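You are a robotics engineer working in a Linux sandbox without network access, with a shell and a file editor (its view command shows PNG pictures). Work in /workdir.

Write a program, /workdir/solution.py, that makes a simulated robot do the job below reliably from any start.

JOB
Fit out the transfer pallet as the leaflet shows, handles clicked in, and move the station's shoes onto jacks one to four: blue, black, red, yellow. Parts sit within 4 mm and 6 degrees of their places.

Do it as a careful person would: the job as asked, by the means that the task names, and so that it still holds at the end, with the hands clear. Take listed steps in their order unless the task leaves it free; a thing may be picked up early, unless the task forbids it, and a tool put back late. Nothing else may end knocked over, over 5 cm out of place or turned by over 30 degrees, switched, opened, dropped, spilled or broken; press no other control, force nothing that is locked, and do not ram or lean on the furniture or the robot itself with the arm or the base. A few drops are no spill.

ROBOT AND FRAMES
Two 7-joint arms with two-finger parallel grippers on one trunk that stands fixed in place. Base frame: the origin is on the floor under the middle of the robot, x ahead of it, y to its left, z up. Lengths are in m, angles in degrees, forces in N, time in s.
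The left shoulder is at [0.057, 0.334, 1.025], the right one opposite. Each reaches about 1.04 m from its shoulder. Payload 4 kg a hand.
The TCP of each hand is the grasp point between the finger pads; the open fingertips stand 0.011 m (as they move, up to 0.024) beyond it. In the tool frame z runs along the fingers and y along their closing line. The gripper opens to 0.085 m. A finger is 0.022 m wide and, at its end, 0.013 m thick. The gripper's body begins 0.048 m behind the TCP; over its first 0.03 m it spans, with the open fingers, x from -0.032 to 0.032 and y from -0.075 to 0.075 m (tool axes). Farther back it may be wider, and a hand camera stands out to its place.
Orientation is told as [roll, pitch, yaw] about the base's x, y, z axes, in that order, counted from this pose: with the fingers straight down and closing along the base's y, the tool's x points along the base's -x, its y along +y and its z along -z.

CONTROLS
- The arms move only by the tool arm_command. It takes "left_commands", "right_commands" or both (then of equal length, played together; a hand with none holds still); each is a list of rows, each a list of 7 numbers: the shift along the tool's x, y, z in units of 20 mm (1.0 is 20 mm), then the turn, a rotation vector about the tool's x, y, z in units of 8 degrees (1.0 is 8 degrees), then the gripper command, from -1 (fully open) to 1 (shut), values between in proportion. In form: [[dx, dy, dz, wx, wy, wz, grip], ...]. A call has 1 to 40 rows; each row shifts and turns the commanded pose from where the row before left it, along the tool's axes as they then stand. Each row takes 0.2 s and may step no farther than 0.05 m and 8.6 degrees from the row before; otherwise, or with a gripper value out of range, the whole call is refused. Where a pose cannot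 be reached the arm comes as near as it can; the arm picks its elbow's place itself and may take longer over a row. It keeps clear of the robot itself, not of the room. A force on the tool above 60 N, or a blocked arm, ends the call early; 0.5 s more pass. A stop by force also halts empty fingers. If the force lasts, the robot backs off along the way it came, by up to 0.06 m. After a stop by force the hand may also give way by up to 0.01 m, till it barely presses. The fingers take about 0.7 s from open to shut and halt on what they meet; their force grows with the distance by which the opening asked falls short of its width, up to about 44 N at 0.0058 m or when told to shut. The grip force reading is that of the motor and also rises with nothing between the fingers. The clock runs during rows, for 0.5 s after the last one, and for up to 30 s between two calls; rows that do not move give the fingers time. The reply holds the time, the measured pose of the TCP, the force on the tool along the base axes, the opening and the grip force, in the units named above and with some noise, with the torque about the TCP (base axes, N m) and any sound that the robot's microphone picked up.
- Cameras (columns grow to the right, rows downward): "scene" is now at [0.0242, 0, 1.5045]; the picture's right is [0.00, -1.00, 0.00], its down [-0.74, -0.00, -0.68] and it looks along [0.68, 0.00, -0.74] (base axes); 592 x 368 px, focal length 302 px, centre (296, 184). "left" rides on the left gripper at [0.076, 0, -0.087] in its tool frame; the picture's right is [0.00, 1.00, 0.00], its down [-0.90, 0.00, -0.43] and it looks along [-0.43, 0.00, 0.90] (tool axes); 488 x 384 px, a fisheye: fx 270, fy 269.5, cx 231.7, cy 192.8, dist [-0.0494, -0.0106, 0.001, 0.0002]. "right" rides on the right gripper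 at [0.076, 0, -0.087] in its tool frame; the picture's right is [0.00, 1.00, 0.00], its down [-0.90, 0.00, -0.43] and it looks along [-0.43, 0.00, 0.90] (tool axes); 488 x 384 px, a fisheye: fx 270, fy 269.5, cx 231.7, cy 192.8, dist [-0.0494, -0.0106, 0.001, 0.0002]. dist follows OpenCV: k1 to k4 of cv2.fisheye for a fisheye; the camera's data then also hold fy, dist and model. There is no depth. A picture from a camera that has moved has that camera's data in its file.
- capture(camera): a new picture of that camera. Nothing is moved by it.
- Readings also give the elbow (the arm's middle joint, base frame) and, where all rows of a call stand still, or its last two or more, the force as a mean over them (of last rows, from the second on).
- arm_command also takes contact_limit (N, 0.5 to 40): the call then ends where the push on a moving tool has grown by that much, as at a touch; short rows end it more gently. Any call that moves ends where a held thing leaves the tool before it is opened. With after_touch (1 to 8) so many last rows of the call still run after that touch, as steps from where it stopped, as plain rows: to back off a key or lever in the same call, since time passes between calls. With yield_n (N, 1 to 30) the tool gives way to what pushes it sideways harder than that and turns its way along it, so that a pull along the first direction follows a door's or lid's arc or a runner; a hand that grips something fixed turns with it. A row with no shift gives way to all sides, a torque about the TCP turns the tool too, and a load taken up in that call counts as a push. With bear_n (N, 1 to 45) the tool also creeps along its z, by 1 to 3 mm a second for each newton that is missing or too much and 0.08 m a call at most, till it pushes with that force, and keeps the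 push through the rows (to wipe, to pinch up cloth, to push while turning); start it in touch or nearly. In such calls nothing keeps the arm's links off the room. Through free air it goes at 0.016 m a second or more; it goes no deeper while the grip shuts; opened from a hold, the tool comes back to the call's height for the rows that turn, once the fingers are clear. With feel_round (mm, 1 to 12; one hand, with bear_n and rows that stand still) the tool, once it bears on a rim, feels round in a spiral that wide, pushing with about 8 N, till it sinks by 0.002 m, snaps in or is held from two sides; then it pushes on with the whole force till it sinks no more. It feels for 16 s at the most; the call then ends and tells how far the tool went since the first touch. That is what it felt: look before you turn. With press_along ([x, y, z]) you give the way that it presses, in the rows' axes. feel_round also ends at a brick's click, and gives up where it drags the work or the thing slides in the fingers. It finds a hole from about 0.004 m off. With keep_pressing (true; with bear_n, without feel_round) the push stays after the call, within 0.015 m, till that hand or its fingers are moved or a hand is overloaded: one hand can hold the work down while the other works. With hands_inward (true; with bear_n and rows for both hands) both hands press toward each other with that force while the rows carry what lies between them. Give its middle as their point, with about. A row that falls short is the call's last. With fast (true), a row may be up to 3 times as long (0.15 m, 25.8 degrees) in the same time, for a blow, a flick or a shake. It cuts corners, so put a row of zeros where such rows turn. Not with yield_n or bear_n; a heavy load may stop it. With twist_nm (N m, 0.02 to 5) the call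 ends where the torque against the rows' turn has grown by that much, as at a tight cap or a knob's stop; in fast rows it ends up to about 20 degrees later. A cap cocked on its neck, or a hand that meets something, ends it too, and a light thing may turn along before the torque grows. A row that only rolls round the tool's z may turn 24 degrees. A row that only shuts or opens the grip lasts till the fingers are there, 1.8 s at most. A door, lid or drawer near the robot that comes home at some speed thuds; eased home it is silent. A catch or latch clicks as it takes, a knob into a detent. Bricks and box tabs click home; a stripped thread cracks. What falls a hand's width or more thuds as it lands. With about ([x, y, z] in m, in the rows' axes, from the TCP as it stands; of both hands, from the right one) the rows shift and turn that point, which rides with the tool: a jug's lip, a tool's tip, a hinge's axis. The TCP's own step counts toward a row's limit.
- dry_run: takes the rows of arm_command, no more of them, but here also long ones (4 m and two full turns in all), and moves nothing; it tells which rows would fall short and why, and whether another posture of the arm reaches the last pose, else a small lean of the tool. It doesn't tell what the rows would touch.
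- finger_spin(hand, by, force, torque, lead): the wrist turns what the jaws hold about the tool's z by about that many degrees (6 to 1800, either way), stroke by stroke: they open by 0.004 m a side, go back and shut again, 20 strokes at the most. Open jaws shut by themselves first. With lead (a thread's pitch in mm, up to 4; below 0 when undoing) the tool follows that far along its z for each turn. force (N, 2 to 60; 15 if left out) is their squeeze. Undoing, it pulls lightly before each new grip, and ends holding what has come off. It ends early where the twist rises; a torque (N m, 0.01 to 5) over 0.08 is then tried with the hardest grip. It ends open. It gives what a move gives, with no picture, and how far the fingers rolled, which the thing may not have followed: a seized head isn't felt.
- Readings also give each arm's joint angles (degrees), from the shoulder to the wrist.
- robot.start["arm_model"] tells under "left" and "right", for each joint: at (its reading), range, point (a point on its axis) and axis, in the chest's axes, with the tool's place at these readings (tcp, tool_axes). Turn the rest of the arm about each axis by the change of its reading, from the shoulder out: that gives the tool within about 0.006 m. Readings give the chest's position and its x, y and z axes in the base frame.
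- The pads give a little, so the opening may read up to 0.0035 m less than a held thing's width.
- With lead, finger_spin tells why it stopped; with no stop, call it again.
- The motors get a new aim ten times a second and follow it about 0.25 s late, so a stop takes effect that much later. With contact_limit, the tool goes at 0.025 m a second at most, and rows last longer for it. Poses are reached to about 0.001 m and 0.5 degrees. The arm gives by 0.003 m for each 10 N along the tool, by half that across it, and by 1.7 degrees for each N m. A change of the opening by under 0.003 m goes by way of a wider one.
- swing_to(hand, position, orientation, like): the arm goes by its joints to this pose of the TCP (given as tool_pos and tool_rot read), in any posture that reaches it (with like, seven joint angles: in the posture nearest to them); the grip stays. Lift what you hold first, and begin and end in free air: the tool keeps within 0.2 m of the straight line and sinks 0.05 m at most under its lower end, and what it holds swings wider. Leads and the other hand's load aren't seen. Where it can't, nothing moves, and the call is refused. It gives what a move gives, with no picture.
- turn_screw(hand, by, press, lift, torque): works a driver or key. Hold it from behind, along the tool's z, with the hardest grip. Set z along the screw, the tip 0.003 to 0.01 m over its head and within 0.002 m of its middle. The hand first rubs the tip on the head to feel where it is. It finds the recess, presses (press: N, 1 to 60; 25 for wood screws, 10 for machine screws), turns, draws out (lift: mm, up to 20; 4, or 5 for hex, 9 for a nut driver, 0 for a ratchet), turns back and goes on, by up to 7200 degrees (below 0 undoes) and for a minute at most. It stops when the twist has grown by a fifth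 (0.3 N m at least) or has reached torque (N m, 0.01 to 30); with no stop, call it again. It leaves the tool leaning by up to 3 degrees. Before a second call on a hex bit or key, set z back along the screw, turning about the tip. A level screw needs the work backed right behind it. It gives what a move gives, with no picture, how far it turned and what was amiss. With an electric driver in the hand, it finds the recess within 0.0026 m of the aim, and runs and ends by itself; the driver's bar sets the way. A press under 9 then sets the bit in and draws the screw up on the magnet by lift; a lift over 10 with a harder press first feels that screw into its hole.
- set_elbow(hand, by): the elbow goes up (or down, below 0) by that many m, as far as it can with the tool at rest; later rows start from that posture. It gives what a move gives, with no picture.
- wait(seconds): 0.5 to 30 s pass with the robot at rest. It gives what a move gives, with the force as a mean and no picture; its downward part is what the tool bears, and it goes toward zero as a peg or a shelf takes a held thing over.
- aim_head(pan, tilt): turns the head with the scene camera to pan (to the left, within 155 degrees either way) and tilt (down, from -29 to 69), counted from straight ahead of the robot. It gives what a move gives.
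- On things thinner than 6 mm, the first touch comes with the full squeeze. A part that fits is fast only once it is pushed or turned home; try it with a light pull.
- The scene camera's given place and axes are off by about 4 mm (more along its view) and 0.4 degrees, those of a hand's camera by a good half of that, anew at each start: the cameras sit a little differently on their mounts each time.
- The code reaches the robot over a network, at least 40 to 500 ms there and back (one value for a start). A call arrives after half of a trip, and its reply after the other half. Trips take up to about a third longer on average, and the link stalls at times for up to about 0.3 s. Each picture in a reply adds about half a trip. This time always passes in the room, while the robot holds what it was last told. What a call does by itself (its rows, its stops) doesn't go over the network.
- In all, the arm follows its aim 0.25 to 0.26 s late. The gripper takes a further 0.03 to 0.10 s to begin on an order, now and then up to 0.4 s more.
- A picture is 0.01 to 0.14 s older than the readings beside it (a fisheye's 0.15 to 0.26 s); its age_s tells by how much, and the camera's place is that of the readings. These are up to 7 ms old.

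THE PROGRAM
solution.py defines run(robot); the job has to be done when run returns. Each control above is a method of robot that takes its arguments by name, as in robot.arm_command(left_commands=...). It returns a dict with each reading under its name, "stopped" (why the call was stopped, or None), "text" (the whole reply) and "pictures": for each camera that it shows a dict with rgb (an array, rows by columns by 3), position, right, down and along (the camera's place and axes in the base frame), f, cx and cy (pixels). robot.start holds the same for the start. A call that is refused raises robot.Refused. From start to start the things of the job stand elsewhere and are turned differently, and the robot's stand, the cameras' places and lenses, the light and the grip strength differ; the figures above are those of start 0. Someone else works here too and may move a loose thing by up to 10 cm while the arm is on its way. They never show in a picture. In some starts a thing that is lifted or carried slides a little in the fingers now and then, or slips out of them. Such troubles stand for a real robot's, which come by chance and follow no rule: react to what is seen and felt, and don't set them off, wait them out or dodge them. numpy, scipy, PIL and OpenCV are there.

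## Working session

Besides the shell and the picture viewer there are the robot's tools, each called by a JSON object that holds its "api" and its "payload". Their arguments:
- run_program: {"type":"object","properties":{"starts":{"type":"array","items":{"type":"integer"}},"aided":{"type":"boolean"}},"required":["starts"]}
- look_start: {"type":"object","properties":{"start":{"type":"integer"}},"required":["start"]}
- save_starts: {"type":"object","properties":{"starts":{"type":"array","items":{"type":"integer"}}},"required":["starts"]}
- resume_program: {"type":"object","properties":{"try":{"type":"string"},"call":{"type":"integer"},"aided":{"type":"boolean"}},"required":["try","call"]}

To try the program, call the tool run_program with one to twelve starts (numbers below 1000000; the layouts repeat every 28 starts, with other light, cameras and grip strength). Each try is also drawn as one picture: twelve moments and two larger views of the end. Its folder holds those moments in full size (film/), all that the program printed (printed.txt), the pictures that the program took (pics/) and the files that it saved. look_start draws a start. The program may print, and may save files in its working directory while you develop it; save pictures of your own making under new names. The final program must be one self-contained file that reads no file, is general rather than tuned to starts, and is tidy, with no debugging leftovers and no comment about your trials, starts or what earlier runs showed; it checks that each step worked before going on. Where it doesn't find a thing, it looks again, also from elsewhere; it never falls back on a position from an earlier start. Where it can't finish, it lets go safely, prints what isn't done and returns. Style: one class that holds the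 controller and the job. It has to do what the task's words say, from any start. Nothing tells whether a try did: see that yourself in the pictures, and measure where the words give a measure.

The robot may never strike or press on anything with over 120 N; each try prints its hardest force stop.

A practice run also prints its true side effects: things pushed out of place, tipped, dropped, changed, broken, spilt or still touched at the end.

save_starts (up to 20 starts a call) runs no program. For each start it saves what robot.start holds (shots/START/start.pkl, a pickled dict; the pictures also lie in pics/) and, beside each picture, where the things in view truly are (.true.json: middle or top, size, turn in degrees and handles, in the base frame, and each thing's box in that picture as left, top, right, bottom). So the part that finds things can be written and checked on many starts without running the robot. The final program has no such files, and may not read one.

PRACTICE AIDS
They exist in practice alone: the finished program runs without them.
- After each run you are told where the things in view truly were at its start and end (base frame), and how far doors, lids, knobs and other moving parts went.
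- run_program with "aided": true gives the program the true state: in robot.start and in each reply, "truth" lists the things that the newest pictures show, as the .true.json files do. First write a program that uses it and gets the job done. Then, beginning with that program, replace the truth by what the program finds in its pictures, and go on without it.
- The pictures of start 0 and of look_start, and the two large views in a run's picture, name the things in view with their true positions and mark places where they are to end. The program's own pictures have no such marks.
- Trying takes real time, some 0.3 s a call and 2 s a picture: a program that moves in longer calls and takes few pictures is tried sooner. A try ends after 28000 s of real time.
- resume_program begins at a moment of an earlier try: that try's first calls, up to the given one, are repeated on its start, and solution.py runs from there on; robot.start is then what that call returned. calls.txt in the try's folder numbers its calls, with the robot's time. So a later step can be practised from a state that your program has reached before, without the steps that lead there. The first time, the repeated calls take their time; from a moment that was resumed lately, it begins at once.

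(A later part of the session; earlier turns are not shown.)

```bash
cd /workdir; cp -r src dev/src_028; cat src/10_geometry.py src/20_models.py | cut -c1-200
```

```text
"""Fits out the shoe transfer pallet: handles, jack posts, toe rests, then the four shoes.

Every thing has a small mesh. It is found by colour in the hand cameras' pictures and placed exactly by
fitting the mesh's edges. A part goes to its place in one hand, or from hand to hand where one arm
cannot do both ends of the move. Poses are 4 x 4 matrices in metres; meshes are drawn in millimetres.
"""
from contextlib import suppress
from functools import lru_cache
from itertools import product
from types import SimpleNamespace

import cv2
import numpy as np
from scipy.ndimage import gaussian_filter, maximum_filter, minimum_filter1d
from scipy.spatial import cKDTree
from scipy.spatial.transform import Rotation

MM = 0.001
UP = np.array([0.0, 0.0, 1.0])


# ---------------------------------------------------------------- poses

def pose(position=(0, 0, 0), rotation=np.eye(3)):
    """One pose or, like most of the helpers below, a whole array of them."""
    matrix = np.zeros(np.broadcast_shapes(np.shape(position)[:-1], np.shape(rotation)[:-2]) + (4, 4))
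    matrix[..., :3, :3], matrix[..., :3, 3], matrix[..., 3, 3] = rotation, position, 1
    return matrix


def turn(axes, *degrees):
    angles = np.stack(np.broadcast_arrays(*degrees), axis=-1)
    return Rotation.from_euler(axes, angles.reshape(-1, len(axes)), degrees=True).as_matrix().reshape(*angles.shape[:-1], 3, 3)


def spin(vector):
    return Rotation.from_rotvec(vector).as_matrix()


def spin_of(rotation):
    return Rotation.from_matrix(rotation).as_rotvec()


def inverse(frame):
    return pose(-(frame[..., None, :3, 3] @ frame[..., :3, :3])[..., 0, :], frame[..., :3, :3].swapaxes(-1, -2))


def carry(frame, points):
    origin = frame[..., :3, 3].reshape(*frame.shape[:-2], *[1] * (np.ndim(points) - 1), 3)
    return np.asarray(points) @ frame[..., :3, :3].swapaxes(-1, -2) + origin


def shifted(frame, by):
    return pose(frame[..., :3, 3] + by, frame[..., :3, :3])


def backed(tool, distance):
    return shifted(tool, -distance * tool[..., :3, 2])


def unit(vectors):
    return vectors / (np.linalg.norm(vectors, axis=-1, keepdims=True) + 1e-12)


def apart(a, b):
    """Distance (m) and angle (degrees) between two poses."""
    return np.linalg.norm(a[:3, 3] - b[:3, 3]), np.degrees(np.linalg.norm(spin_of(a[:3, :3].T @ b[:3, :3])))


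def heading(frame):
    return np.degrees(np.arctan2(frame[1, 0], frame[0, 0]))


def pointing(tilt, azimuth=0.0, twist=0.0):
    """Tool axes tilted from straight down toward the azimuth; with no twist the camera is on top."""
    return turn('ZY', azimuth, -tilt) @ np.diag([1.0, -1.0, -1.0]) @ turn('z', twist)


def directions(count):
    """Unit vectors spread evenly over the sphere, from straight up to straight down."""
    z, around = np.linspace(1, -1, count), np.arange(count) * np.pi * (3 - 5 ** 0.5)
    return np.c_[np.sqrt(1 - z * z) * np.cos(around), np.sqrt(1 - z * z) * np.sin(around), z]


WAYS = directions(150)
ATTITUDES = turn('ZYZ', np.arange(0, 360, 15)[:, None], -np.degrees(np.arccos(WAYS[:, 2])),
                 -np.degrees(np.arctan2(WAYS[:, 1], WAYS[:, 0]))).reshape(-1, 3, 3)


# ---------------------------------------------------------------- meshes

PAINTS = ('wood', 'room', 'red', 'orange', 'yellow', 'green', 'mint', 'blue', 'black', 'slate', 'steel', 'grey', 'white',
          'navy', 'leather', 'paper', 'mirror')


def loft(rings, paint, ends=None):
    """Closed solid through rings of points; paint is one colour or one for each patch between the rings."""
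    rings = np.asarray(rings, float)
    count, around = rings.shape[:2]
    paint = np.broadcast_to(paint, (count - 1, around))
    faces = []
    for i, k in product(range(count - 1), range(around)):
        a, b, c, d = rings[i, k], rings[i, (k + 1) % around], rings[i + 1, (k + 1) % around], rings[i + 1, k]
        faces += [((a, b, c), paint[i, k]), ((a, c, d), paint[i, k])]
    for k in range(around):
        faces.append(((rings[0].mean(0), rings[0, (k + 1) % around], rings[0, k]), ends or paint[0, k]))
        faces.append(((rings[-1].mean(0), rings[-1, k], rings[-1, (k + 1) % around]), ends or paint[-1, k]))
    outward = sum(np.linalg.det(corners) for corners, _ in faces) > 0
    return [(corners if outward else corners[::-1], colour) for corners, colour in faces]


def rectangle(length, width, x=0.0, y=0.0):
    return np.array([(-1, -1), (1, -1), (1, 1), (-1, 1)]) * (length / 2, width / 2) + (x, y)


def circle(diameter, x=0.0, y=0.0):
    angles = np.arange(12) * np.pi / 6
    return np.c_[np.cos(angles), np.sin(angles)] * diameter * 0.508 + (x, y)


def level(outline, z):
    return np.c_[outline, np.full(len(outline), z)]


def prism(outline, bottom, top, paint, ends=None):
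    return loft([level(outline, bottom), level(outline, top)], paint, ends)


def pillow(length, width, bottom, top, radius, paint):
    """A box with rounded edges."""
    core = np.repeat(rectangle(length - 2 * radius, width - 2 * radius), 3, axis=0)
    outward = turn('z', np.add.outer((180, 270, 0, 90), (0, 45, 90)).ravel())[:, :2, 0] * np.tile((1, 1.04, 1), 4)[:, None]
    profile = [(0.0, 0.0), (0.735, 0.265), (1.0, 1.0)]
    return loft([level(core + out * radius * outward, bottom + up * radius) for out, up in profile]
                + [level(core + out * radius * outward, top - up * radius) for out, up in profile[::-1]], paint)


def mark(outline, z, paint):
    """A flat patch that faces up."""
    ring = level(outline, z)
    return [((ring.mean(0), ring[k - 1], ring[k]), paint) for k in range(len(ring))]


def mesh(*solids, grain=4.0):
    """Triangles, points along their edges and points spread over the surface, all in metres."""
    faces = [face for solid in solids for face in solid]
    corners = np.array([face[0] for face in faces])
    normals = np.cross(corners[:, 1] - corners[:, 0], corners[:, 2] - corners[:, 0])
    areas = np.linalg.norm(normals, axis=1) / 2
    real = areas > 1e-3
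    corners, normals, areas = corners[real], unit(normals[real]), areas[real]
    paints = np.array([PAINTS.index(face[1]) for face in faces])[real]
    shared = {}
    for face, k in product(range(len(corners)), range(3)):
        ends = sorted(tuple(end) for end in corners[face, [k - 1, k]].round(3))
        shared.setdefault(tuple(ends), []).append(face)
    points, tangents, sides, sharp = [], [], [], []
    for (a, b), pair in shared.items():
        first, second = pair[0], pair[-1]
        facing = normals[first] @ normals[second]
        marked = first == second or paints[first] != paints[second] or facing < 0.6
        if marked or facing < 0.99999:
            step = np.subtract(b, a)
            count = max(1, round(np.linalg.norm(step) / (0.6 * grain)))
            points += [a + step * (i + 0.5) / count for i in range(count)]
            tangents += [unit(step)] * count
            sides += [(first, second)] * count
            sharp += [marked] * count
    chance = np.random.default_rng(0)
    owner = np.searchsorted(np.cumsum(areas), np.arange(0.5, areas.sum() / grain ** 2) * grain ** 2)
    skin = np.einsum('nk,nkd->nd', chance.dirichlet((1, 1, 1), len(owner)), corners[owner])
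    vertices = np.unique(corners.reshape(-1, 3).round(3), axis=0)
    inside = cKDTree(np.array(points)[sharp]).query(skin)[0] > 0.5 * grain
    groups = [np.flatnonzero(inside & (paints[owner] == paint)) for paint in np.unique(paints[owner[inside]])]
    probes = np.concatenate([group[thinned(skin[group], max(10, 220 * len(group) // inside.sum()))] for group in groups])
    shown = [np.maximum(normals[owner[probes]] @ way, 0) * ~hidden(way, skin[probes] * MM, corners * MM) for way in WAYS]
    return SimpleNamespace(
        corners=corners * MM, normals=normals, paints=paints, vertices=vertices * MM,
        middle=(vertices.min(0) + vertices.max(0)) / 2 * MM, radius=np.linalg.norm(np.ptp(vertices, axis=0)) / 2 * MM,
        edge=np.array(points) * MM, warp=np.zeros((len(points), 3)), tangents=np.array(tangents), sides=np.array(sides), sharp=np.array(sharp),
        grain=grain, skin=np.r_[skin, vertices] * MM, skin_normals=np.r_[normals[owner], 0 * vertices], tree=cKDTree(skin * MM),
        probes=(skin[probes] * MM).astype(np.float32), probe_paints=paints[owner[probes]],
        shown=np.array(shown, np.float32) / np.sum(shown, axis=1).mean())


def thinned(points, count):
    """Indices of so many points that lie far from one another."""
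    chosen, distance = [0], np.full(len(points), np.inf)
    for _ in range(min(count, len(points)) - 1):
        distance = np.minimum(distance, np.linalg.norm(points - points[chosen[-1]], axis=1))
        chosen.append(distance.argmax())
    return np.array(chosen)


def hidden(eye, points, corners, slack=0.0012):
    """Which points lie behind a triangle as seen from the eye."""
    a, b, c = (corners - eye).transpose(1, 0, 2)
    volume = np.einsum('ij,ij->i', a, np.cross(b, c))
    a, b, c, volume = (value[volume < 0] for value in (a, b, c, volume))
    rays = points - eye
    rays = rays - slack * unit(rays)
    u, v, w = (rays @ (np.cross(p, q) / volume[:, None]).T for p, q in ((b, c), (c, a), (a, b)))
    return ((u > 0) & (v > 0) & (w > 0) & (u + v + w > 1)).any(axis=1)

# ---------------------------------------------------------------- the things

BENCH_HEIGHT = 0.74                     # m; nominal, until it has been measured
BAYS = (132, 44, -44, -132)             # y of jacks one to four on the pallet and on the station
POST_X, REST_X, HANDLE_Y, LEG_X = 58, -58, 197, 40
PALLET_HEIGHT, RACK_HEIGHT, STATION_HEIGHT = 24, 18, 6
SOCKET_DEPTH, STATION_SINK, PLATE_TOP, BAR_HEIGHT = 14, 10.5, 49, 53.5
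SHOE_ORDER = ('blue', 'black', 'red', 'yellow')

# A lasted shoe, sole up, from toe to heel, with its origin at the thimble's mouth. For each section: x, then
# (y, z) of the insole's edge, the feather edge, the widest place, the flank, the collar and the top's edge on
# one side, and y of the same six on the other side.
SHOE_SECTIONS = np.array([
@@SHOE@@])


def shoe_solids(colour):
    rings = []
    for x, *rest in SHOE_SECTIONS:
        outer, heights, inner = rest[:12:2], rest[1:12:2], rest[12:]
        ring = list(zip(inner[::-1], heights[::-1])) + list(zip(outer, heights))
        rings.append([(x, y, z) for y, z in ring])
    crown = ['mint' if x > -47 else colour for x in SHOE_SECTIONS[:-1, 0]]
    sole = ['white' if -140 < x < 20 else 'grey' for x in SHOE_SECTIONS[:-1, 0]]
    paint = [[top, colour, colour, colour, 'grey', middle, 'grey', colour, colour, colour, top, top]
             for top, middle in zip(crown, sole)]
    thimble = [(corners[::-1], black) for corners, black in mark(circle(7.5), -0.1, 'black')]
    return [loft(rings, paint), thimble]


def post_solids(x=0.0, y=0.0, z=0.0):
    """A jack post; the origin of each small part is the middle of its foot."""
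    solids = [prism(rectangle(27.5, 17.5, x, y), z, z + 41, 'navy'), prism(rectangle(67.4, 35.2, x, y), z + 41, z + 48.6, 'mirror', 'steel'),
              loft([level(circle(across, x, y), z + up) for across, up in ((6.5, 48.6), (6.5, 65.3), (3.2, 67.3))], 'mirror')]
    for side in (-1, 1):
        solids.append(loft([level(rectangle(41, 7.6, x, y + side * 13.7), z + 48.65),
                            level(rectangle(41, 3.8, x, y + side * 15.6), z + 55)], 'mirror', 'steel'))
    return solids


def rest_solids():
    return [prism(rectangle(11.3, 17.5), 0, 89, 'green'), pillow(12, 30, 89, 97, 2.3, 'slate')]


def handle_solids():
    return [pillow(96, 14, 46, 61, 3.5, 'orange')] + [prism(circle(10, x), 0, 46, 'mirror') for x in (-LEG_X, LEG_X)]


def pallet_solids():
    """Its origin is the middle of its top."""
    holes = [rectangle(29, 20, POST_X, y) for y in BAYS] + [rectangle(13, 19, REST_X, y) for y in BAYS]
    holes += [circle(11, x, y) for x in (-LEG_X, LEG_X) for y in (-HANDLE_Y, HANDLE_Y)]
    slab = prism(rectangle(183.6, 430), -PALLET_HEIGHT, 0, 'paper', 'steel')
    return [slab, mark(rectangle(10.4, 340, -82.5), 0.05, 'yellow'), *(mark(hole, 0.05, 'slate') for hole in holes)]


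def station_solids():
    """Its origin is on its plate, between the jacks and the toe rests."""
    solids = [prism(rectangle(178, 343, 7.5), -STATION_HEIGHT, 0, 'slate')]
    for y in BAYS:
        solids += post_solids(POST_X, y, -STATION_SINK)
        solids += [prism(rectangle(11.3, 17.5, REST_X, y), 0, 89 - STATION_SINK, 'mirror'),
                   prism(rectangle(11, 29, REST_X, y), 89 - STATION_SINK, 96.5 - STATION_SINK, 'slate')]
    return solids


def rack_solids():
    """Its origin is the middle of its top."""
    return [prism(rectangle(50, 783), -RACK_HEIGHT, 0, 'slate')]


def leaflet_solids():
    """A tent card; its origin is the middle of its front foot."""
    return [loft([[(-6, y, 0), (148, y, 262), (250, y, 0)] for y in (-211, 211)], 'paper')]


@lru_cache(maxsize=None)
def shape_of(name):
    """The mesh of a part, of a fixture, or of a shoe by its paint."""
    if name in PAINTS:
        return mesh(*shoe_solids(name), grain=4.0)
    solids, grain = {'handle': (handle_solids, 3), 'post': (post_solids, 3), 'rest': (rest_solids, 3), 'pallet': (pallet_solids, 6),
                     'station': (station_solids, 5), 'rack': (rack_solids, 7), 'leaflet': (leaflet_solids, 11)}[name]
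    return mesh(*solids(), grain=grain)


# ---------------------------------------------------------------- the hands

CAMERA = pose((0.076, 0.0, -0.087), turn('YZ', -25.5, 90))
WIDEST = 0.085


def fingertip(width):
    """How far the fingertips stand beyond the TCP at an opening."""
    return (np.sqrt(57.1 ** 2 - (width / MM / 2 - 5) ** 2) - 32) * MM


@lru_cache(maxsize=None)
def hand_blocks(opening):
    """The hand at an opening (whole mm) as boxes in the tool frame: their frames and half sizes, pads first."""
    half, tip = opening / 2, fingertip(opening * MM) / MM
    joint = np.array([half + 7.8, tip - 44.7])
    knuckle, root, drive = joint + (17.9, -6.3), np.array([12.7, -76.7]), np.array([30.6, -83.2])
    swing = np.arctan2(37.6, 43.0) - np.arctan2(*(joint - root))
    elbow = drive + turn('z', np.degrees(swing))[:2, :2] @ (31.5, -3.8)
    bars = [((half + 3.5, tip - 34), (half + 3.5, tip - 3.5), 3.5, 11), ((half + 8.5, tip - 8), (half + 15, tip - 38), 4.5, 7.5),
            (joint, knuckle, 6, 8), (root, joint, 6.5, 19.5), (elbow, elbow + (6, 47), 7, 14), (drive, elbow, 7, 9)]
    blocks = []
    for (start, end, thick, wide), side in product(bars, (1, -1)):
        start, end = np.multiply(start, (side, 1)), np.multiply(end, (side, 1))
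        lean = -np.degrees(np.arctan2(*(end - start)))
        blocks.append((pose(np.r_[0, (start + end) / 2] * MM, turn('x', lean)),
                       (wide, thick, np.linalg.norm(end - start) / 2 + thick)))
    blocks += [(pose((0, 0, -0.075)), (30, 36, 16)), (pose((0, 0, -0.118)), (39, 41, 27)),
               (pose((0, 0, -0.240)), (47, 47, 95)), (pose((0.056, 0, -0.152)), (19, 48, 17)),
               (CAMERA @ pose((0, 0, -0.017)), (20, 20, 16)), (pose((0.052, 0, -0.116)), (22, 14, 12))]
    return np.array([frame for frame, _ in blocks]), np.array([size for _, size in blocks]) * MM


def boxes(frames, halves, paint):
    """The triangles of some boxes, and points spread over their faces."""
    cube = np.array([corners for corners, _ in prism(rectangle(2, 2), -1, 1, paint)])
    corners, skin = [], []
    for frame, half in zip(frames, halves):
        lattice = np.array(list(product(*(np.linspace(-1, 1, 2 + int(size / 0.009)) for size in half))))
        corners += [carry(frame, cube * half)]
        skin += [carry(frame, lattice[np.abs(lattice).max(axis=1) == 1] * half)]
    corners = np.concatenate(corners)
    return SimpleNamespace(corners=corners, paints=np.full(len(corners), PAINTS.index(paint)), skin=np.concatenate(skin))


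@lru_cache(maxsize=None)
def hand_shape(opening):
    return boxes(*hand_blocks(opening), 'black')


def limb(start, end):
    """A link of an arm as a shape and its pose."""
    along = unit(end - start)
    across = unit(np.cross(along, (1, 2, 3)))
    return (boxes([pose()], [(0.055, 0.055, np.linalg.norm(end - start) / 2 + 0.05)], 'paper'),
            pose((start + end) / 2, np.c_[across, np.cross(along, across), along]))
```

```bash
cd /workdir; cat src/30_vision.py src/35_find.py
```

```text
# ---------------------------------------------------------------- pictures

WOOD = np.array([160.0, 130.0, 92.0])


def ramp(value, low, high):
    return np.clip((value - low) / (high - low), 0, 1)


def likenesses(image):
    """For each of the PAINTS, how much each pixel looks like it (0 to 255)."""
    hue, saturation, value = cv2.split(cv2.cvtColor(cv2.GaussianBlur(image, (0, 0), 0.7) / 255, cv2.COLOR_RGB2HSV))

    def near(centre, full, none):
        return ramp(np.abs((hue - centre + 180) % 360 - 180), none, full)

    lit, pale = ramp(value, 0.06, 0.14), ramp(saturation, 0.36, 0.24)
    dim = ramp(saturation * value, 0.13, 0.08)
    maps = {
        'wood': near(33, 8, 14) * ramp(saturation, 0.22, 0.32) * ramp(saturation, 0.72, 0.62) * ramp(value, 0.15, 0.28),
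        'room': np.full_like(hue, 0.75),
        'red': near(355, 12, 20) * ramp(saturation, 0.40, 0.55) * lit,
        'orange': near(17, 8, 13) * ramp(saturation - 0.2 * ramp(hue, 19, 27), 0.32, 0.45) * ramp(value, 0.12, 0.25),
        'yellow': near(43, 8, 13) * ramp(saturation, 0.56, 0.68) * lit,
        'green': near(120, 30, 50) * ramp(saturation, 0.20, 0.38) * lit,
        'mint': near(145, 30, 50) * ramp(saturation, 0.12, 0.24) * lit,
        'blue': near(222, 20, 35) * ramp(saturation, 0.28, 0.45) * ramp(value, 0.03, 0.08),
        'black': dim * ramp(value, 0.34, 0.20),
        'slate': dim * ramp(value, 0.52, 0.40),
        'steel': pale * ramp(value, 0.24, 0.42),
        'grey': pale * ramp(value, 0.14, 0.26),
        'white': pale * ramp(value, 0.24, 0.46)}
    maps['mirror'] = 0.55 + 0.45 * np.maximum(pale, dim)
    maps['paper'] = 1 - maps['wood']
    maps['navy'] = np.maximum(maps['blue'], maps['black'])
    maps['leather'] = np.max([maps[colour] for colour in SHOE_ORDER], axis=0)
    return np.array([(255 * maps[paint]).astype(np.uint8) for paint in PAINTS])


def woody(image):
    hue, saturation, value = cv2.split(cv2.cvtColor(image / 255, cv2.COLOR_RGB2HSV))
    return (np.abs(hue - 34) < 9) & (saturation > 0.28) & (saturation < 0.58) & (value > 0.25)


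def develop(picture, gain):
    """A picture without its lens's distortion, its colours balanced on the bench's wood where enough of that shows."""
    image = picture['rgb'].astype(np.float32)
    lens = np.array([[picture['f'], 0, picture['cx']], [0, picture.get('fy', picture['f']), picture['cy']], [0, 0, 1]])
    valid = np.ones(image.shape[:2], np.uint8)
    wood = woody(image)
    if wood.mean() > 0.04:
        gain = (WOOD / np.median(image[wood], axis=0)).astype(np.float32)
    if 'dist' in picture:
        flat = np.array([[lens[0, 0], 0, 330], [0, lens[0, 0], 225], [0, 0, 1]])
        maps = cv2.fisheye.initUndistortRectifyMap(lens, np.array(picture['dist'], float), np.eye(3), flat, (660, 440), cv2.CV_32FC1)
        image, valid, lens = cv2.remap(image, *maps, cv2.INTER_CUBIC), cv2.remap(valid, *maps, cv2.INTER_NEAREST), flat
        valid &= cv2.circle(np.zeros_like(valid), (330, 225), int(1.3 * flat[0, 0]), 1, -1)
    image = np.maximum(image, 0) * gain
    valid = cv2.erode(valid, np.ones((5, 5)), borderValue=0) > 0
    patches, labels, sizes, _ = cv2.connectedComponentsWithStats(cv2.erode(woody(image).astype(np.uint8), np.ones((3, 3))))
    bench = np.zeros(valid.shape, np.uint8)
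    large = np.isin(labels, [k for k in range(1, patches) if sizes[k, cv2.CC_STAT_AREA] > 150])
    if large.any():
        cv2.fillConvexPoly(bench, cv2.convexHull(cv2.findNonZero(large.astype(np.uint8))), 1)
    return SimpleNamespace(image=image, focal=lens[0, 0], centre=lens[:2, 2], valid=valid, gain=gain,
                           ground=1 - bench, colours=likenesses(image))


def pixels_of(view, local):
    return local[..., :2] / np.maximum(local[..., 2:], 0.002) * view.focal + view.centre.astype(local.dtype)


def project(view, points):
    """Pixels of base-frame points; the view's frame has x to the right, y down and z along the sight."""
    return pixels_of(view, carry(inverse(view.frame), points))


def cells_of(view, local):
    """Flat indices of the pixels that show points of the view's frame; those outside land on its invalid border."""
    rows, columns = view.valid.shape
    pixels = pixels_of(view, local) + 0.5
    return np.clip(pixels[..., 1], 0, rows - 1).astype(np.int32) * columns + np.clip(pixels[..., 0], 0, columns - 1).astype(np.int32)


def in_sight(view, points, slack=0.004):
    local = carry(inverse(view.frame), points)
    return (local[..., 2] > 0.01) & (local[..., 2] < view.depth.ravel()[cells_of(view, local)] + slack)


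def expect(view, things):
    """Draws the known things and the hands into a view: how far off they are and how well they explain each pixel."""
    placed = [(thing.shape, thing.frame) for thing in things if thing.frame is not None] + view.hands
    corners = np.concatenate([carry(inverse(view.frame) @ frame, shape.corners) for shape, frame in placed])
    paints = np.concatenate([shape.paints for shape, _ in placed])
    normals = np.cross(corners[:, 1] - corners[:, 0], corners[:, 2] - corners[:, 0])
    offsets = (normals * corners[:, 0]).sum(axis=1)
    outlines = (16 * pixels_of(view, corners)).astype(np.int32)
    drawn = np.flatnonzero((offsets < 0) & (corners[..., 2].min(axis=1) > 0.004) & (outlines.max(axis=1) > 0).all(axis=1)
                           & (outlines.min(axis=1) < 16 * np.array(view.valid.shape[::-1])).all(axis=1))
    face = np.full(view.valid.shape, len(corners), np.int32)
    for k in drawn[np.argsort(-corners[drawn, :, 2].max(axis=1))].tolist():
        cv2.fillConvexPoly(face, outlines[k], k, cv2.LINE_4, 4)
    planes = np.r_[normals / np.minimum(offsets, -1e-15)[:, None], [(0, 0, 0.1)]].astype(np.float32)
    across, down = ((np.arange(size, dtype=np.float32) - np.float32(middle)) / np.float32(view.focal)
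                    for size, middle in zip(face.shape[::-1], view.centre))
    nearness = planes[:, 0][face] * across + planes[:, 1][face] * down[:, None] + planes[:, 2][face]
    depth = np.maximum(1 / np.maximum(nearness, 0.1), np.r_[corners[..., 2].min(axis=1), 0].astype(np.float32)[face])
    view.depth = cv2.erode(np.where(view.valid, depth, np.float32(0)), np.ones((3, 3)))
    paint = np.where(face < len(corners), np.r_[paints, 0][face], view.ground)
    view.explained = np.take_along_axis(view.colours, paint[None], 0)[0]
    return view


# ---------------------------------------------------------------- finding a thing by its colours

def probed(view, shape, frames):
    """For each pose and probe of a mesh: how much it shows (1 in all for a whole view), how like its paint its pixel
    is, and how well that pixel is explained already."""
    eye = carry(inverse(frames), view.frame[:3, 3]) - shape.middle
    points = carry((inverse(view.frame) @ frames).astype(np.float32), shape.probes)
    cells = cells_of(view, points)
    weight = shape.shown[(eye @ WAYS.T).argmax(axis=1)] * ((points[..., 2] < view.depth.ravel()[cells] + 0.006) & (points[..., 2] > 0.01))
    return (weight, view.colours.ravel()[cells + shape.probe_paints * view.valid.size] / np.float32(255),
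            view.explained.ravel()[cells] / np.float32(255))


def evidence(views, shape, frames):
    """For each pose, how much better the mesh explains the pixels it covers than what is known does."""
    return sum((weight * (like - explained - 0.08)).sum(axis=1) for weight, like, explained in (probed(view, shape, frames) for view in views))


def resemblance(views, shape, frame, paints=PAINTS):
    """How like their paints the mesh's visible patches of these paints are, and how much of them shows."""
    weight, like, _ = np.concatenate([probed(view, shape, frame[None]) for view in views], axis=1)
    weight = weight * np.isin(shape.probe_paints, [PAINTS.index(paint) for paint in paints])
    return (weight * like).sum() / (weight.sum() + 0.002), weight.sum()


def climb(merit, starts, middle, errors, rounds=(60, 30, 16, 10, 6, 4, 3)):
    """Improves the best of many starting poses by trying ever smaller random changes; returns the best few."""
    chance = np.random.default_rng(len(starts))
    frames, merits = starts, merit(starts)
    for number, keep in enumerate(rounds):
        frames = frames[np.argsort(-merits)[:keep]]
        steps = chance.normal(size=(len(frames), 20 + 8 * number, 6)) * errors * 0.75 ** number
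        steps[:, 0] = 0
        centres = carry(frames, middle)[:, None]
        turns = spin(steps[..., 3:].reshape(-1, 3)).reshape(*steps.shape[:2], 3, 3)
        tried = pose(centres + steps[..., :3], turns) @ pose(-centres) @ frames[:, None]
        scores = merit(tried.reshape(-1, 4, 4)).reshape(steps.shape[:2])
        frames, merits = tried[np.arange(len(frames)), scores.argmax(axis=1)], scores.max(axis=1)
    return frames[np.argsort(-merits)]


def clusters(views, paints, grid, spread, count):
    """The places in a grid of points where most views show one of the paints and nothing known accounts for it."""
    votes, voters = np.zeros((2, *grid.shape[:3]), np.float32)
    for view in views:
        fresh = np.maximum(view.colours[[PAINTS.index(paint) for paint in paints]].max(axis=0).astype(np.float32) - view.explained, 0)
        local = carry(inverse(view.frame), grid)
        cells = cells_of(view, local)
        seen = (local[..., 2] > 0.02) & (local[..., 2] < view.depth.ravel()[cells])
        votes += seen * np.sqrt(cv2.blur(fresh / 255, (5, 5)).ravel()[cells].clip(0, 1))
        voters += seen
    density = gaussian_filter((votes / (voters + 0.7)) ** 4, spread, mode='nearest')
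    peaks = (density == maximum_filter(density, 5)) & (density > 0.002)
    return grid[peaks][np.argsort(-density[peaks])[:count]]


# ---------------------------------------------------------------- placing a thing by its edges

def sample(image, pixels):
    return cv2.remap(image, pixels.astype(np.float32), None, cv2.INTER_LINEAR, borderMode=cv2.BORDER_REPLICATE)


def edge_matches(view, shape, frame, reach):
    """Pairs the visible edges of a mesh with edges in the picture that lie within reach pixels across them."""
    eye = carry(inverse(frame), view.frame[:3, 3])
    facing = (np.einsum('ij,ij->i', shape.normals, eye - shape.corners[:, 0]) > 0)[shape.sides]
    index = np.flatnonzero((facing[:, 0] != facing[:, 1]) | (shape.sharp & facing[:, 0]))
    index = index[in_sight(view, carry(frame, shape.edge[index]))]
    index = index[~hidden(eye, shape.edge[index], shape.corners)]
    if not len(index):
        return None
    points, facing = carry(frame, shape.edge[index] + shape.warp[index]), facing[index]
    near = np.where(facing[:, 0], shape.sides[index, 0], shape.sides[index, 1])
    far = shape.sides[index].sum(axis=1) - near
    pixels = project(view, points)
    along = project(view, points + MM * shape.tangents[index] @ frame[:3, :3].T) - pixels
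    normals = unit(along[:, ::-1] * (1, -1))
    inward = project(view, points + 0.05 * (carry(frame, shape.corners[near].mean(axis=1)) - points)) - pixels
    normals *= -np.sign(np.einsum('ij,ij->i', normals, inward) + 1e-12)[:, None]
    offsets = np.arange(-reach - 2, reach + 2.1, 0.5)
    line = pixels[:, None] + offsets[:, None] * normals[:, None]
    profile = sum(sample(view.image, line + side * unit(along)[:, None]) for side in (-1, 0, 1)) / 3
    strength = np.linalg.norm(profile[:, 2:] - profile[:, :-2], axis=2)[:, 3:-3]
    inner, outer = np.zeros((2, *line.shape[:2]))
    for paint in set(shape.paints[near]) | set(shape.paints[far]):
        likeness = sample(view.colours[paint], line) / 255
        inner[shape.paints[near] == paint] = likeness[shape.paints[near] == paint]
        outer[shape.paints[far] == paint] = likeness[shape.paints[far] == paint]
    beyond = np.where((facing.all(axis=1) & (near != far))[:, None], outer[:, 8:], 1 - inner[:, 8:])
    likely = (0.1 + 0.9 * inner[:, :-8]) * (0.4 + 0.6 * beyond)
    offsets = offsets[4:-4]
    merit = np.sqrt(strength) * likely * np.exp(-0.5 * (offsets / (0.9 * reach)) ** 2)
    merit[:, 1:-1] *= (strength[:, 1:-1] >= strength[:, :-2]) & (strength[:, 1:-1] >= strength[:, 2:])
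    best, row = 1 + merit[:, 1:-1].argmax(axis=1), np.arange(len(index))
    before, peak, after = (strength[row, best + k] for k in (-1, 0, 1))
    miss = offsets[best] + np.clip(0.25 * (after - before) / (2 * peak - before - after + 1e-6), -0.25, 0.25)
    slope = np.stack([((project(view, points + 0.1 * MM * axis) - pixels) * normals).sum(axis=1) for axis in np.eye(3)], 1)
    scale = view.focal * MM / np.linalg.norm(points - view.frame[:3, 3], axis=1)
    return SimpleNamespace(index=index, points=points, slope=slope / (0.1 * MM), miss=miss, scale=scale,
                           weight=ramp(peak, 3, 14) * likely[row, best] * (merit[row, best] > 0),
                           length=np.minimum(np.linalg.norm(along, axis=1) / scale, 1))


def robust(found, reach):
    """Least-squares weights of edge matches. Far ones count less, and so do very close views, where the mesh's own errors show."""
    weight = found.weight * found.length / (1 + (found.miss / max(0.5, 0.35 * reach)) ** 2) ** 1.5
    return weight / (1 + (0.55 * found.scale) ** 4) ** 0.5


def nudged(frame, twist, axes):
    """The frame shifted along and turned about the given axes."""
    return axes @ pose(twist[:3], spin(twist[3:])) @ inverse(axes) @ frame


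def twist_rows(found, axes):
    local = found.slope @ axes[:3, :3]
    return np.c_[local, np.cross(carry(inverse(axes), found.points), local)]


def leeway(*values):
    """Expected errors: three shifts in mm and three turns in degrees."""
    return np.r_[np.multiply(values[:3], MM), np.radians(values[3:])]


def fit(views, shape, start, errors, axes=None, reaches=(8, 6, 4, 3, 2, 2)):
    """Moves a mesh onto its edges in the views. Returns the pose and the share of its edges that agree."""
    axes = pose(carry(start, shape.middle)) if axes is None else axes
    frame, twist, agreeing = start, np.zeros(6), 0.0
    for reach in reaches:
        matches = [found for found in (edge_matches(view, shape, frame, reach) for view in views) if found]
        if not matches:
            return frame, 0.0
        normal, gradient = np.diag(errors ** -2.0), -twist / errors ** 2
        for found in matches:
            rows, weight = twist_rows(found, shifted(axes, axes[:3, :3] @ twist[:3])), robust(found, reach)
            normal, gradient = normal + rows.T * weight @ rows, gradient + rows.T * weight @ found.miss
        twist = twist + np.linalg.solve(normal, gradient)
        frame = nudged(start, twist, axes)
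        agreeing = (sum((found.length * np.sqrt(found.weight) * (np.abs(found.miss) < 0.8 + 0.4 * found.scale)).sum() for found in matches)
                    / (5 + sum(found.length.sum() for found in matches)))
    return frame, agreeing


def as_seen(view, shape, frame):
    """The mesh with its edges drawn onto those that a picture shows at a known pose, which takes out the mesh's own errors."""
    found, warp = edge_matches(view, shape, frame, 4), shape.warp.copy()
    if found:
        warp[found.index] = found.slope @ frame[:3, :3] * ((found.weight > 0.02) * found.miss / (found.slope ** 2).sum(axis=1))[:, None]
    return SimpleNamespace(**{**vars(shape), 'warp': warp})


def edge_shift(view, shape, before, after):
    """By how many pixels a mesh's visible edges move across themselves from one pose to another."""
    found = edge_matches(view, shape, after, 2)
    return np.abs((found.slope * (found.points - carry(before @ inverse(after), found.points))).sum(axis=1) * found.weight).max() if found else 0.0


def calibrate(views, shape, start):
    """Fits a level mesh and the mounting of the cameras together. Returns the mesh's pose and each camera's error."""
    cameras = sorted({view.camera for view in views})
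    errors = np.r_[leeway(30, 30, 10, 0.02, 0.02, 5), np.tile(leeway(3, 3, 5, 0.3, 0.3, 0.3), len(cameras)),
                   np.tile(leeway(0.4, 0.4, 0.4, 0.06, 0.06, 0.06), len(views))]
    axes, state = pose(start[:3, 3]), np.zeros(len(errors))
    blocks = np.arange(len(errors)).reshape(-1, 6)
    for reach in (14, 10, 7, 5, 3, 2, 2, 2):
        normal, gradient = np.diag(errors ** -2.0), -state / errors ** 2
        for view, own in zip(views, blocks[1 + len(cameras):]):
            mount, trial = blocks[1 + cameras.index(view.camera)], SimpleNamespace(**vars(view))
            trial.frame = nudged(view.frame, state[mount] + state[own], view.frame)
            found = edge_matches(trial, shape, nudged(start, state[:6], axes), reach)
            if found:
                rows, weight = np.zeros((len(found.miss), len(errors))), robust(found, reach)
                rows[:, :6] = twist_rows(found, axes)
                rows[:, mount] = rows[:, own] = -twist_rows(found, trial.frame)
                normal, gradient = normal + rows.T * weight @ rows, gradient + rows.T * weight @ found.miss
        state = state + np.linalg.solve(normal, gradient)
    return nudged(start, state[:6], axes), {camera: pose(state[own[:3]], spin(state[own[3:]])) for camera, own in zip(cameras, blocks[1:])}

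# ---------------------------------------------------------------- searching the bench

TELLTALES = {'shoe': ('red', 'yellow', 'blue', 'white', 'mint'), 'handle': ('orange',), 'rest': ('green',), 'post': ('steel', 'navy')}
SURE, STILL, PLAIN = 0.52, 0.46, 0.72     # least quality of a find; least match of a known thing; a match beyond doubt
CELL = 0.005
PLAN = np.stack(np.meshgrid(np.arange(0.2, 1.4, CELL), np.arange(-1.1, 1.1, CELL), [0.0], indexing='ij'), axis=-1)[:, :, 0]


def plan_cells(points):
    """Where points lie in maps of the room as seen from above."""
    index = ((points[..., :2] - PLAN[0, 0, :2]) / CELL + 0.5).astype(int)
    return index[..., 0].clip(0, PLAN.shape[0] - 1), index[..., 1].clip(0, PLAN.shape[1] - 1)


def under(heights, points):
    """How far the deepest of each set of points lies under a map of heights."""
    return (heights[plan_cells(points)] - points[..., 2]).max(axis=-1).clip(0)


def bench_map(views, height):
    """How far each cell of the plan lies inside the outline of the wooden top."""
    wood = np.zeros(PLAN.shape[:2], np.uint8)
    for view in views:
        cells = cells_of(view, carry(inverse(view.frame), PLAN + UP * height))
        wood |= (view.colours[PAINTS.index('wood')].ravel()[cells] > 200) & view.valid.ravel()[cells]
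    _, labels, sizes, _ = cv2.connectedComponentsWithStats(cv2.morphologyEx(wood, cv2.MORPH_OPEN, np.ones((3, 3))))
    top = (labels == 1 + sizes[1:, cv2.CC_STAT_AREA].argmax()).astype(np.uint8)
    cv2.fillConvexPoly(top, cv2.convexHull(cv2.findNonZero(top)), 1)
    return CELL * (cv2.distanceTransform(top, cv2.DIST_L2, 3) - cv2.distanceTransform(1 - top, cv2.DIST_L2, 3))


def nearest_views(views, point, count=5):
    """The closest views that show the neighbourhood of a point."""
    around = point + 0.02 * WAYS[:75:5]
    showing = [view for view in views if in_sight(view, around).mean() > 0.3]
    return sorted(showing, key=lambda view: np.linalg.norm(view.frame[:3, 3] - point))[:count]


def judged(views, shape, frame, agreeing):
    """A pose, how much of the thing shows, how well colours and edges match, and how sure a find it would be."""
    like, covered = resemblance(views, shape, frame)
    gained = evidence(views, shape, frame[None])[0] / (covered + 0.1)
    return SimpleNamespace(frame=frame, covered=covered, like=like, agreeing=agreeing, match=0.5 * like + 0.5 * agreeing,
                           quality=0.25 * like + 0.25 * gained + 0.5 * agreeing)


def merit_of(found):
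    return found.quality * min(found.covered, 4) ** 0.3


def refine(views, shape, start, reaches=(8, 6, 4, 3, 2, 2)):
    """Fits a resting thing near a pose, and sets it exactly upright if its edges allow that."""
    frame, agreeing = fit(views, shape, start, leeway(6, 6, 6, 8, 8, 8), reaches=reaches)
    if frame[2, 2] > 0.94:
        straight = pose(carry(frame, shape.middle), turn('z', heading(frame))) @ pose(-shape.middle)
        straight, share = fit(views, shape, straight, leeway(3, 3, 3, 0.01, 0.01, 5), reaches=(5, 3, 2, 2))
        if share > agreeing - 0.06:
            frame, agreeing = straight, share
    return judged(views, shape, frame, agreeing)


def follow(views, shape, start, errors, axes=None):
    """Refits a thing in close views."""
    return judged(views, shape, *fit(views, shape, start, errors, axes, reaches=(14, 9, 6, 4, 3, 2, 2)))


def track(views, shape, start, errors, axes=None):
    """Follows a thing; where that fits poorly, other starts within its leeway are tried too."""
    axes = pose(carry(start, shape.middle)) if axes is None else axes
    best = follow(views, shape, start, errors, axes)
    if best.match < PLAIN:
        twists = np.random.default_rng(0).normal(size=(1500, 6)) * errors * 1.5
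        starts = axes @ pose(twists[:, :3], spin(twists[:, 3:])) @ inverse(axes) @ start
        likely = starts[np.argsort(-evidence(views, shape, starts))[:4]]
        other = max((follow(views, shape, frame, errors, axes) for frame in likely), key=merit_of)
        best = other if other.match > best.match + 0.05 and merit_of(other) > merit_of(best) else best
    return best


def hop(fitted, best, shape, errors, tries):
    """Improves a find by fitting it anew from starts that are scattered about the best pose so far."""
    for twist in np.random.default_rng(tries).normal(size=(tries, 6)) * errors * np.resize((1.5, 1, 0.6), (tries, 1)):
        best = max(best, fitted(nudged(best.frame, twist, pose(carry(best.frame, shape.middle)))), key=merit_of)
    return best


def ground_map(fixtures, bench):
    """The height of the bench, or of a fixture's plate on it, under each cell of the plan."""
    heights = np.full(PLAN.shape[:2], bench)
    for fixture in (fixtures[name] for name in ('pallet', 'station', 'rack')):
        feet, local = fixture.shape.vertices[fixture.shape.vertices[:, 2] < -MM, :2], carry(inverse(fixture.frame), PLAN)[..., :2]
        heights[((local > feet.min(axis=0) + CELL) & (local < feet.max(axis=0) - CELL)).all(axis=-1)] = fixture.frame[2, 3]
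    return heights


def buried(shape, frames, ground):
    """For each pose, the share of a part that would be inside the ground; an upright one may stand in a socket."""
    points = carry(frames, shape.probes)
    depths = ground[plan_cells(points)] - points[..., 2] - SOCKET_DEPTH * MM * (frames[..., 2, 2:3] > 0.85)
    return ramp(depths, 0.002, 0.007).mean(axis=-1)


def polish(views, shape, starts, ground):
    """Fits a resting thing that may lie or lean well off some poses. A handle's thin legs hardly show, so they are tried all round its bar."""
    def merit(frames):
        return evidence(views, shape, frames) - 2 * len(views) * buried(shape, frames, ground)

    def fitted(frame):
        seen = refine(views, shape, frame)
        seen.quality -= 2 * buried(shape, seen.frame, ground)
        seen.doubtful = seen.match < PLAIN or seen.quality < SURE
        return seen

    best = max(map(fitted, starts), key=merit_of)
    if best.doubtful:
        frames = climb(merit, np.repeat(starts, 8, axis=0), shape.middle, leeway(6, 6, 6, 7, 7, 7), rounds=(8, 8, 6, 4, 3, 2, 2))
        best = max(best, *map(fitted, frames), key=merit_of)
    if shape is shape_of('handle') and best.frame[2, 2] < 0.9999:
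        rolled = best.frame @ pose((0, 0, BAR_HEIGHT * MM), turn('x', range(20, 360, 20))) @ pose((0, 0, -BAR_HEIGHT * MM))
        best = max([best, *map(fitted, rolled[buried(shape, rolled, ground) < 0.1])], key=merit_of)
    if best.doubtful and best.quality > 0.7 * SURE:
        best = hop(fitted, best, shape, leeway(2, 2, 2, 3, 3, 3), 6)
    return best


def find_fixture(views, name, height, nearest, farthest):
    """A level thing that faces the robot, with its origin at a height and between two distances ahead."""
    shape, telltale = shape_of(name), {'pallet': 'yellow', 'leaflet': 'paper'}.get(name, 'slate')

    def merit(frames):
        return evidence(views, shape, frames)

    def fitted(frame):
        seen = judged(views, shape, *fit(views, shape, frame, leeway(20, 20, 0.2, 0.01, 0.01, 4), reaches=(12, 8, 5, 3, 2)))
        seen.quality *= 0.5 + 0.5 * resemblance(views, shape, seen.frame, [telltale])[0]
        return seen

    places = list(product(np.arange(nearest, farthest, 0.02), np.arange(-0.65, 0.65, 0.03), [height]))
    starts = pose(np.array(places)[:, None], turn('z', np.arange(-20, 21, 10))).reshape(-1, 4, 4)
    starts, found = starts[np.argsort(-merit(starts))], []
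    while len(starts) and len(found) < 6:
        close = np.linalg.norm(starts[:, :3, 3] - starts[0, :3, 3], axis=1) < 0.12
        found.append(fitted(climb(merit, starts[close][:12], shape.middle, leeway(10, 15, 0, 0, 0, 3), rounds=(12, 6, 4, 2, 1, 1))[0]))
        starts = starts[~close]
    return hop(fitted, max(found, key=merit_of), shape, leeway(15, 25, 0, 0, 0, 7), 90 if name == 'leaflet' else 6)


def find_near(views, shape, point, paint, ground):
    """The best few poses, in any attitude, of a thing that shows a paint at about that point."""
    own = shape.probe_paints == PAINTS.index('leather' if paint in SHOE_ORDER else paint)
    outline = shape.vertices[thinned(shape.vertices, 30)]

    def height(frames):
        points = carry(frames, outline)
        return (points[..., 2] - ground[plan_cells(points)]).min(axis=1)

    def merit(frames):
        return evidence(views, shape, frames) - len(views) * (2 * buried(shape, frames, ground) + 0.3 * ramp(height(frames), 0.01, 0.13))

    starts = pose(point, ATTITUDES) @ pose(-shape.probes[own].mean(axis=0))
    spread = 3 + 80 * shape.radius
    return climb(merit, np.r_[starts[::2], shifted(starts, -UP * height(starts)[:, None])], shape.middle, leeway(spread, spread, spread, 9, 9, 9))
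```

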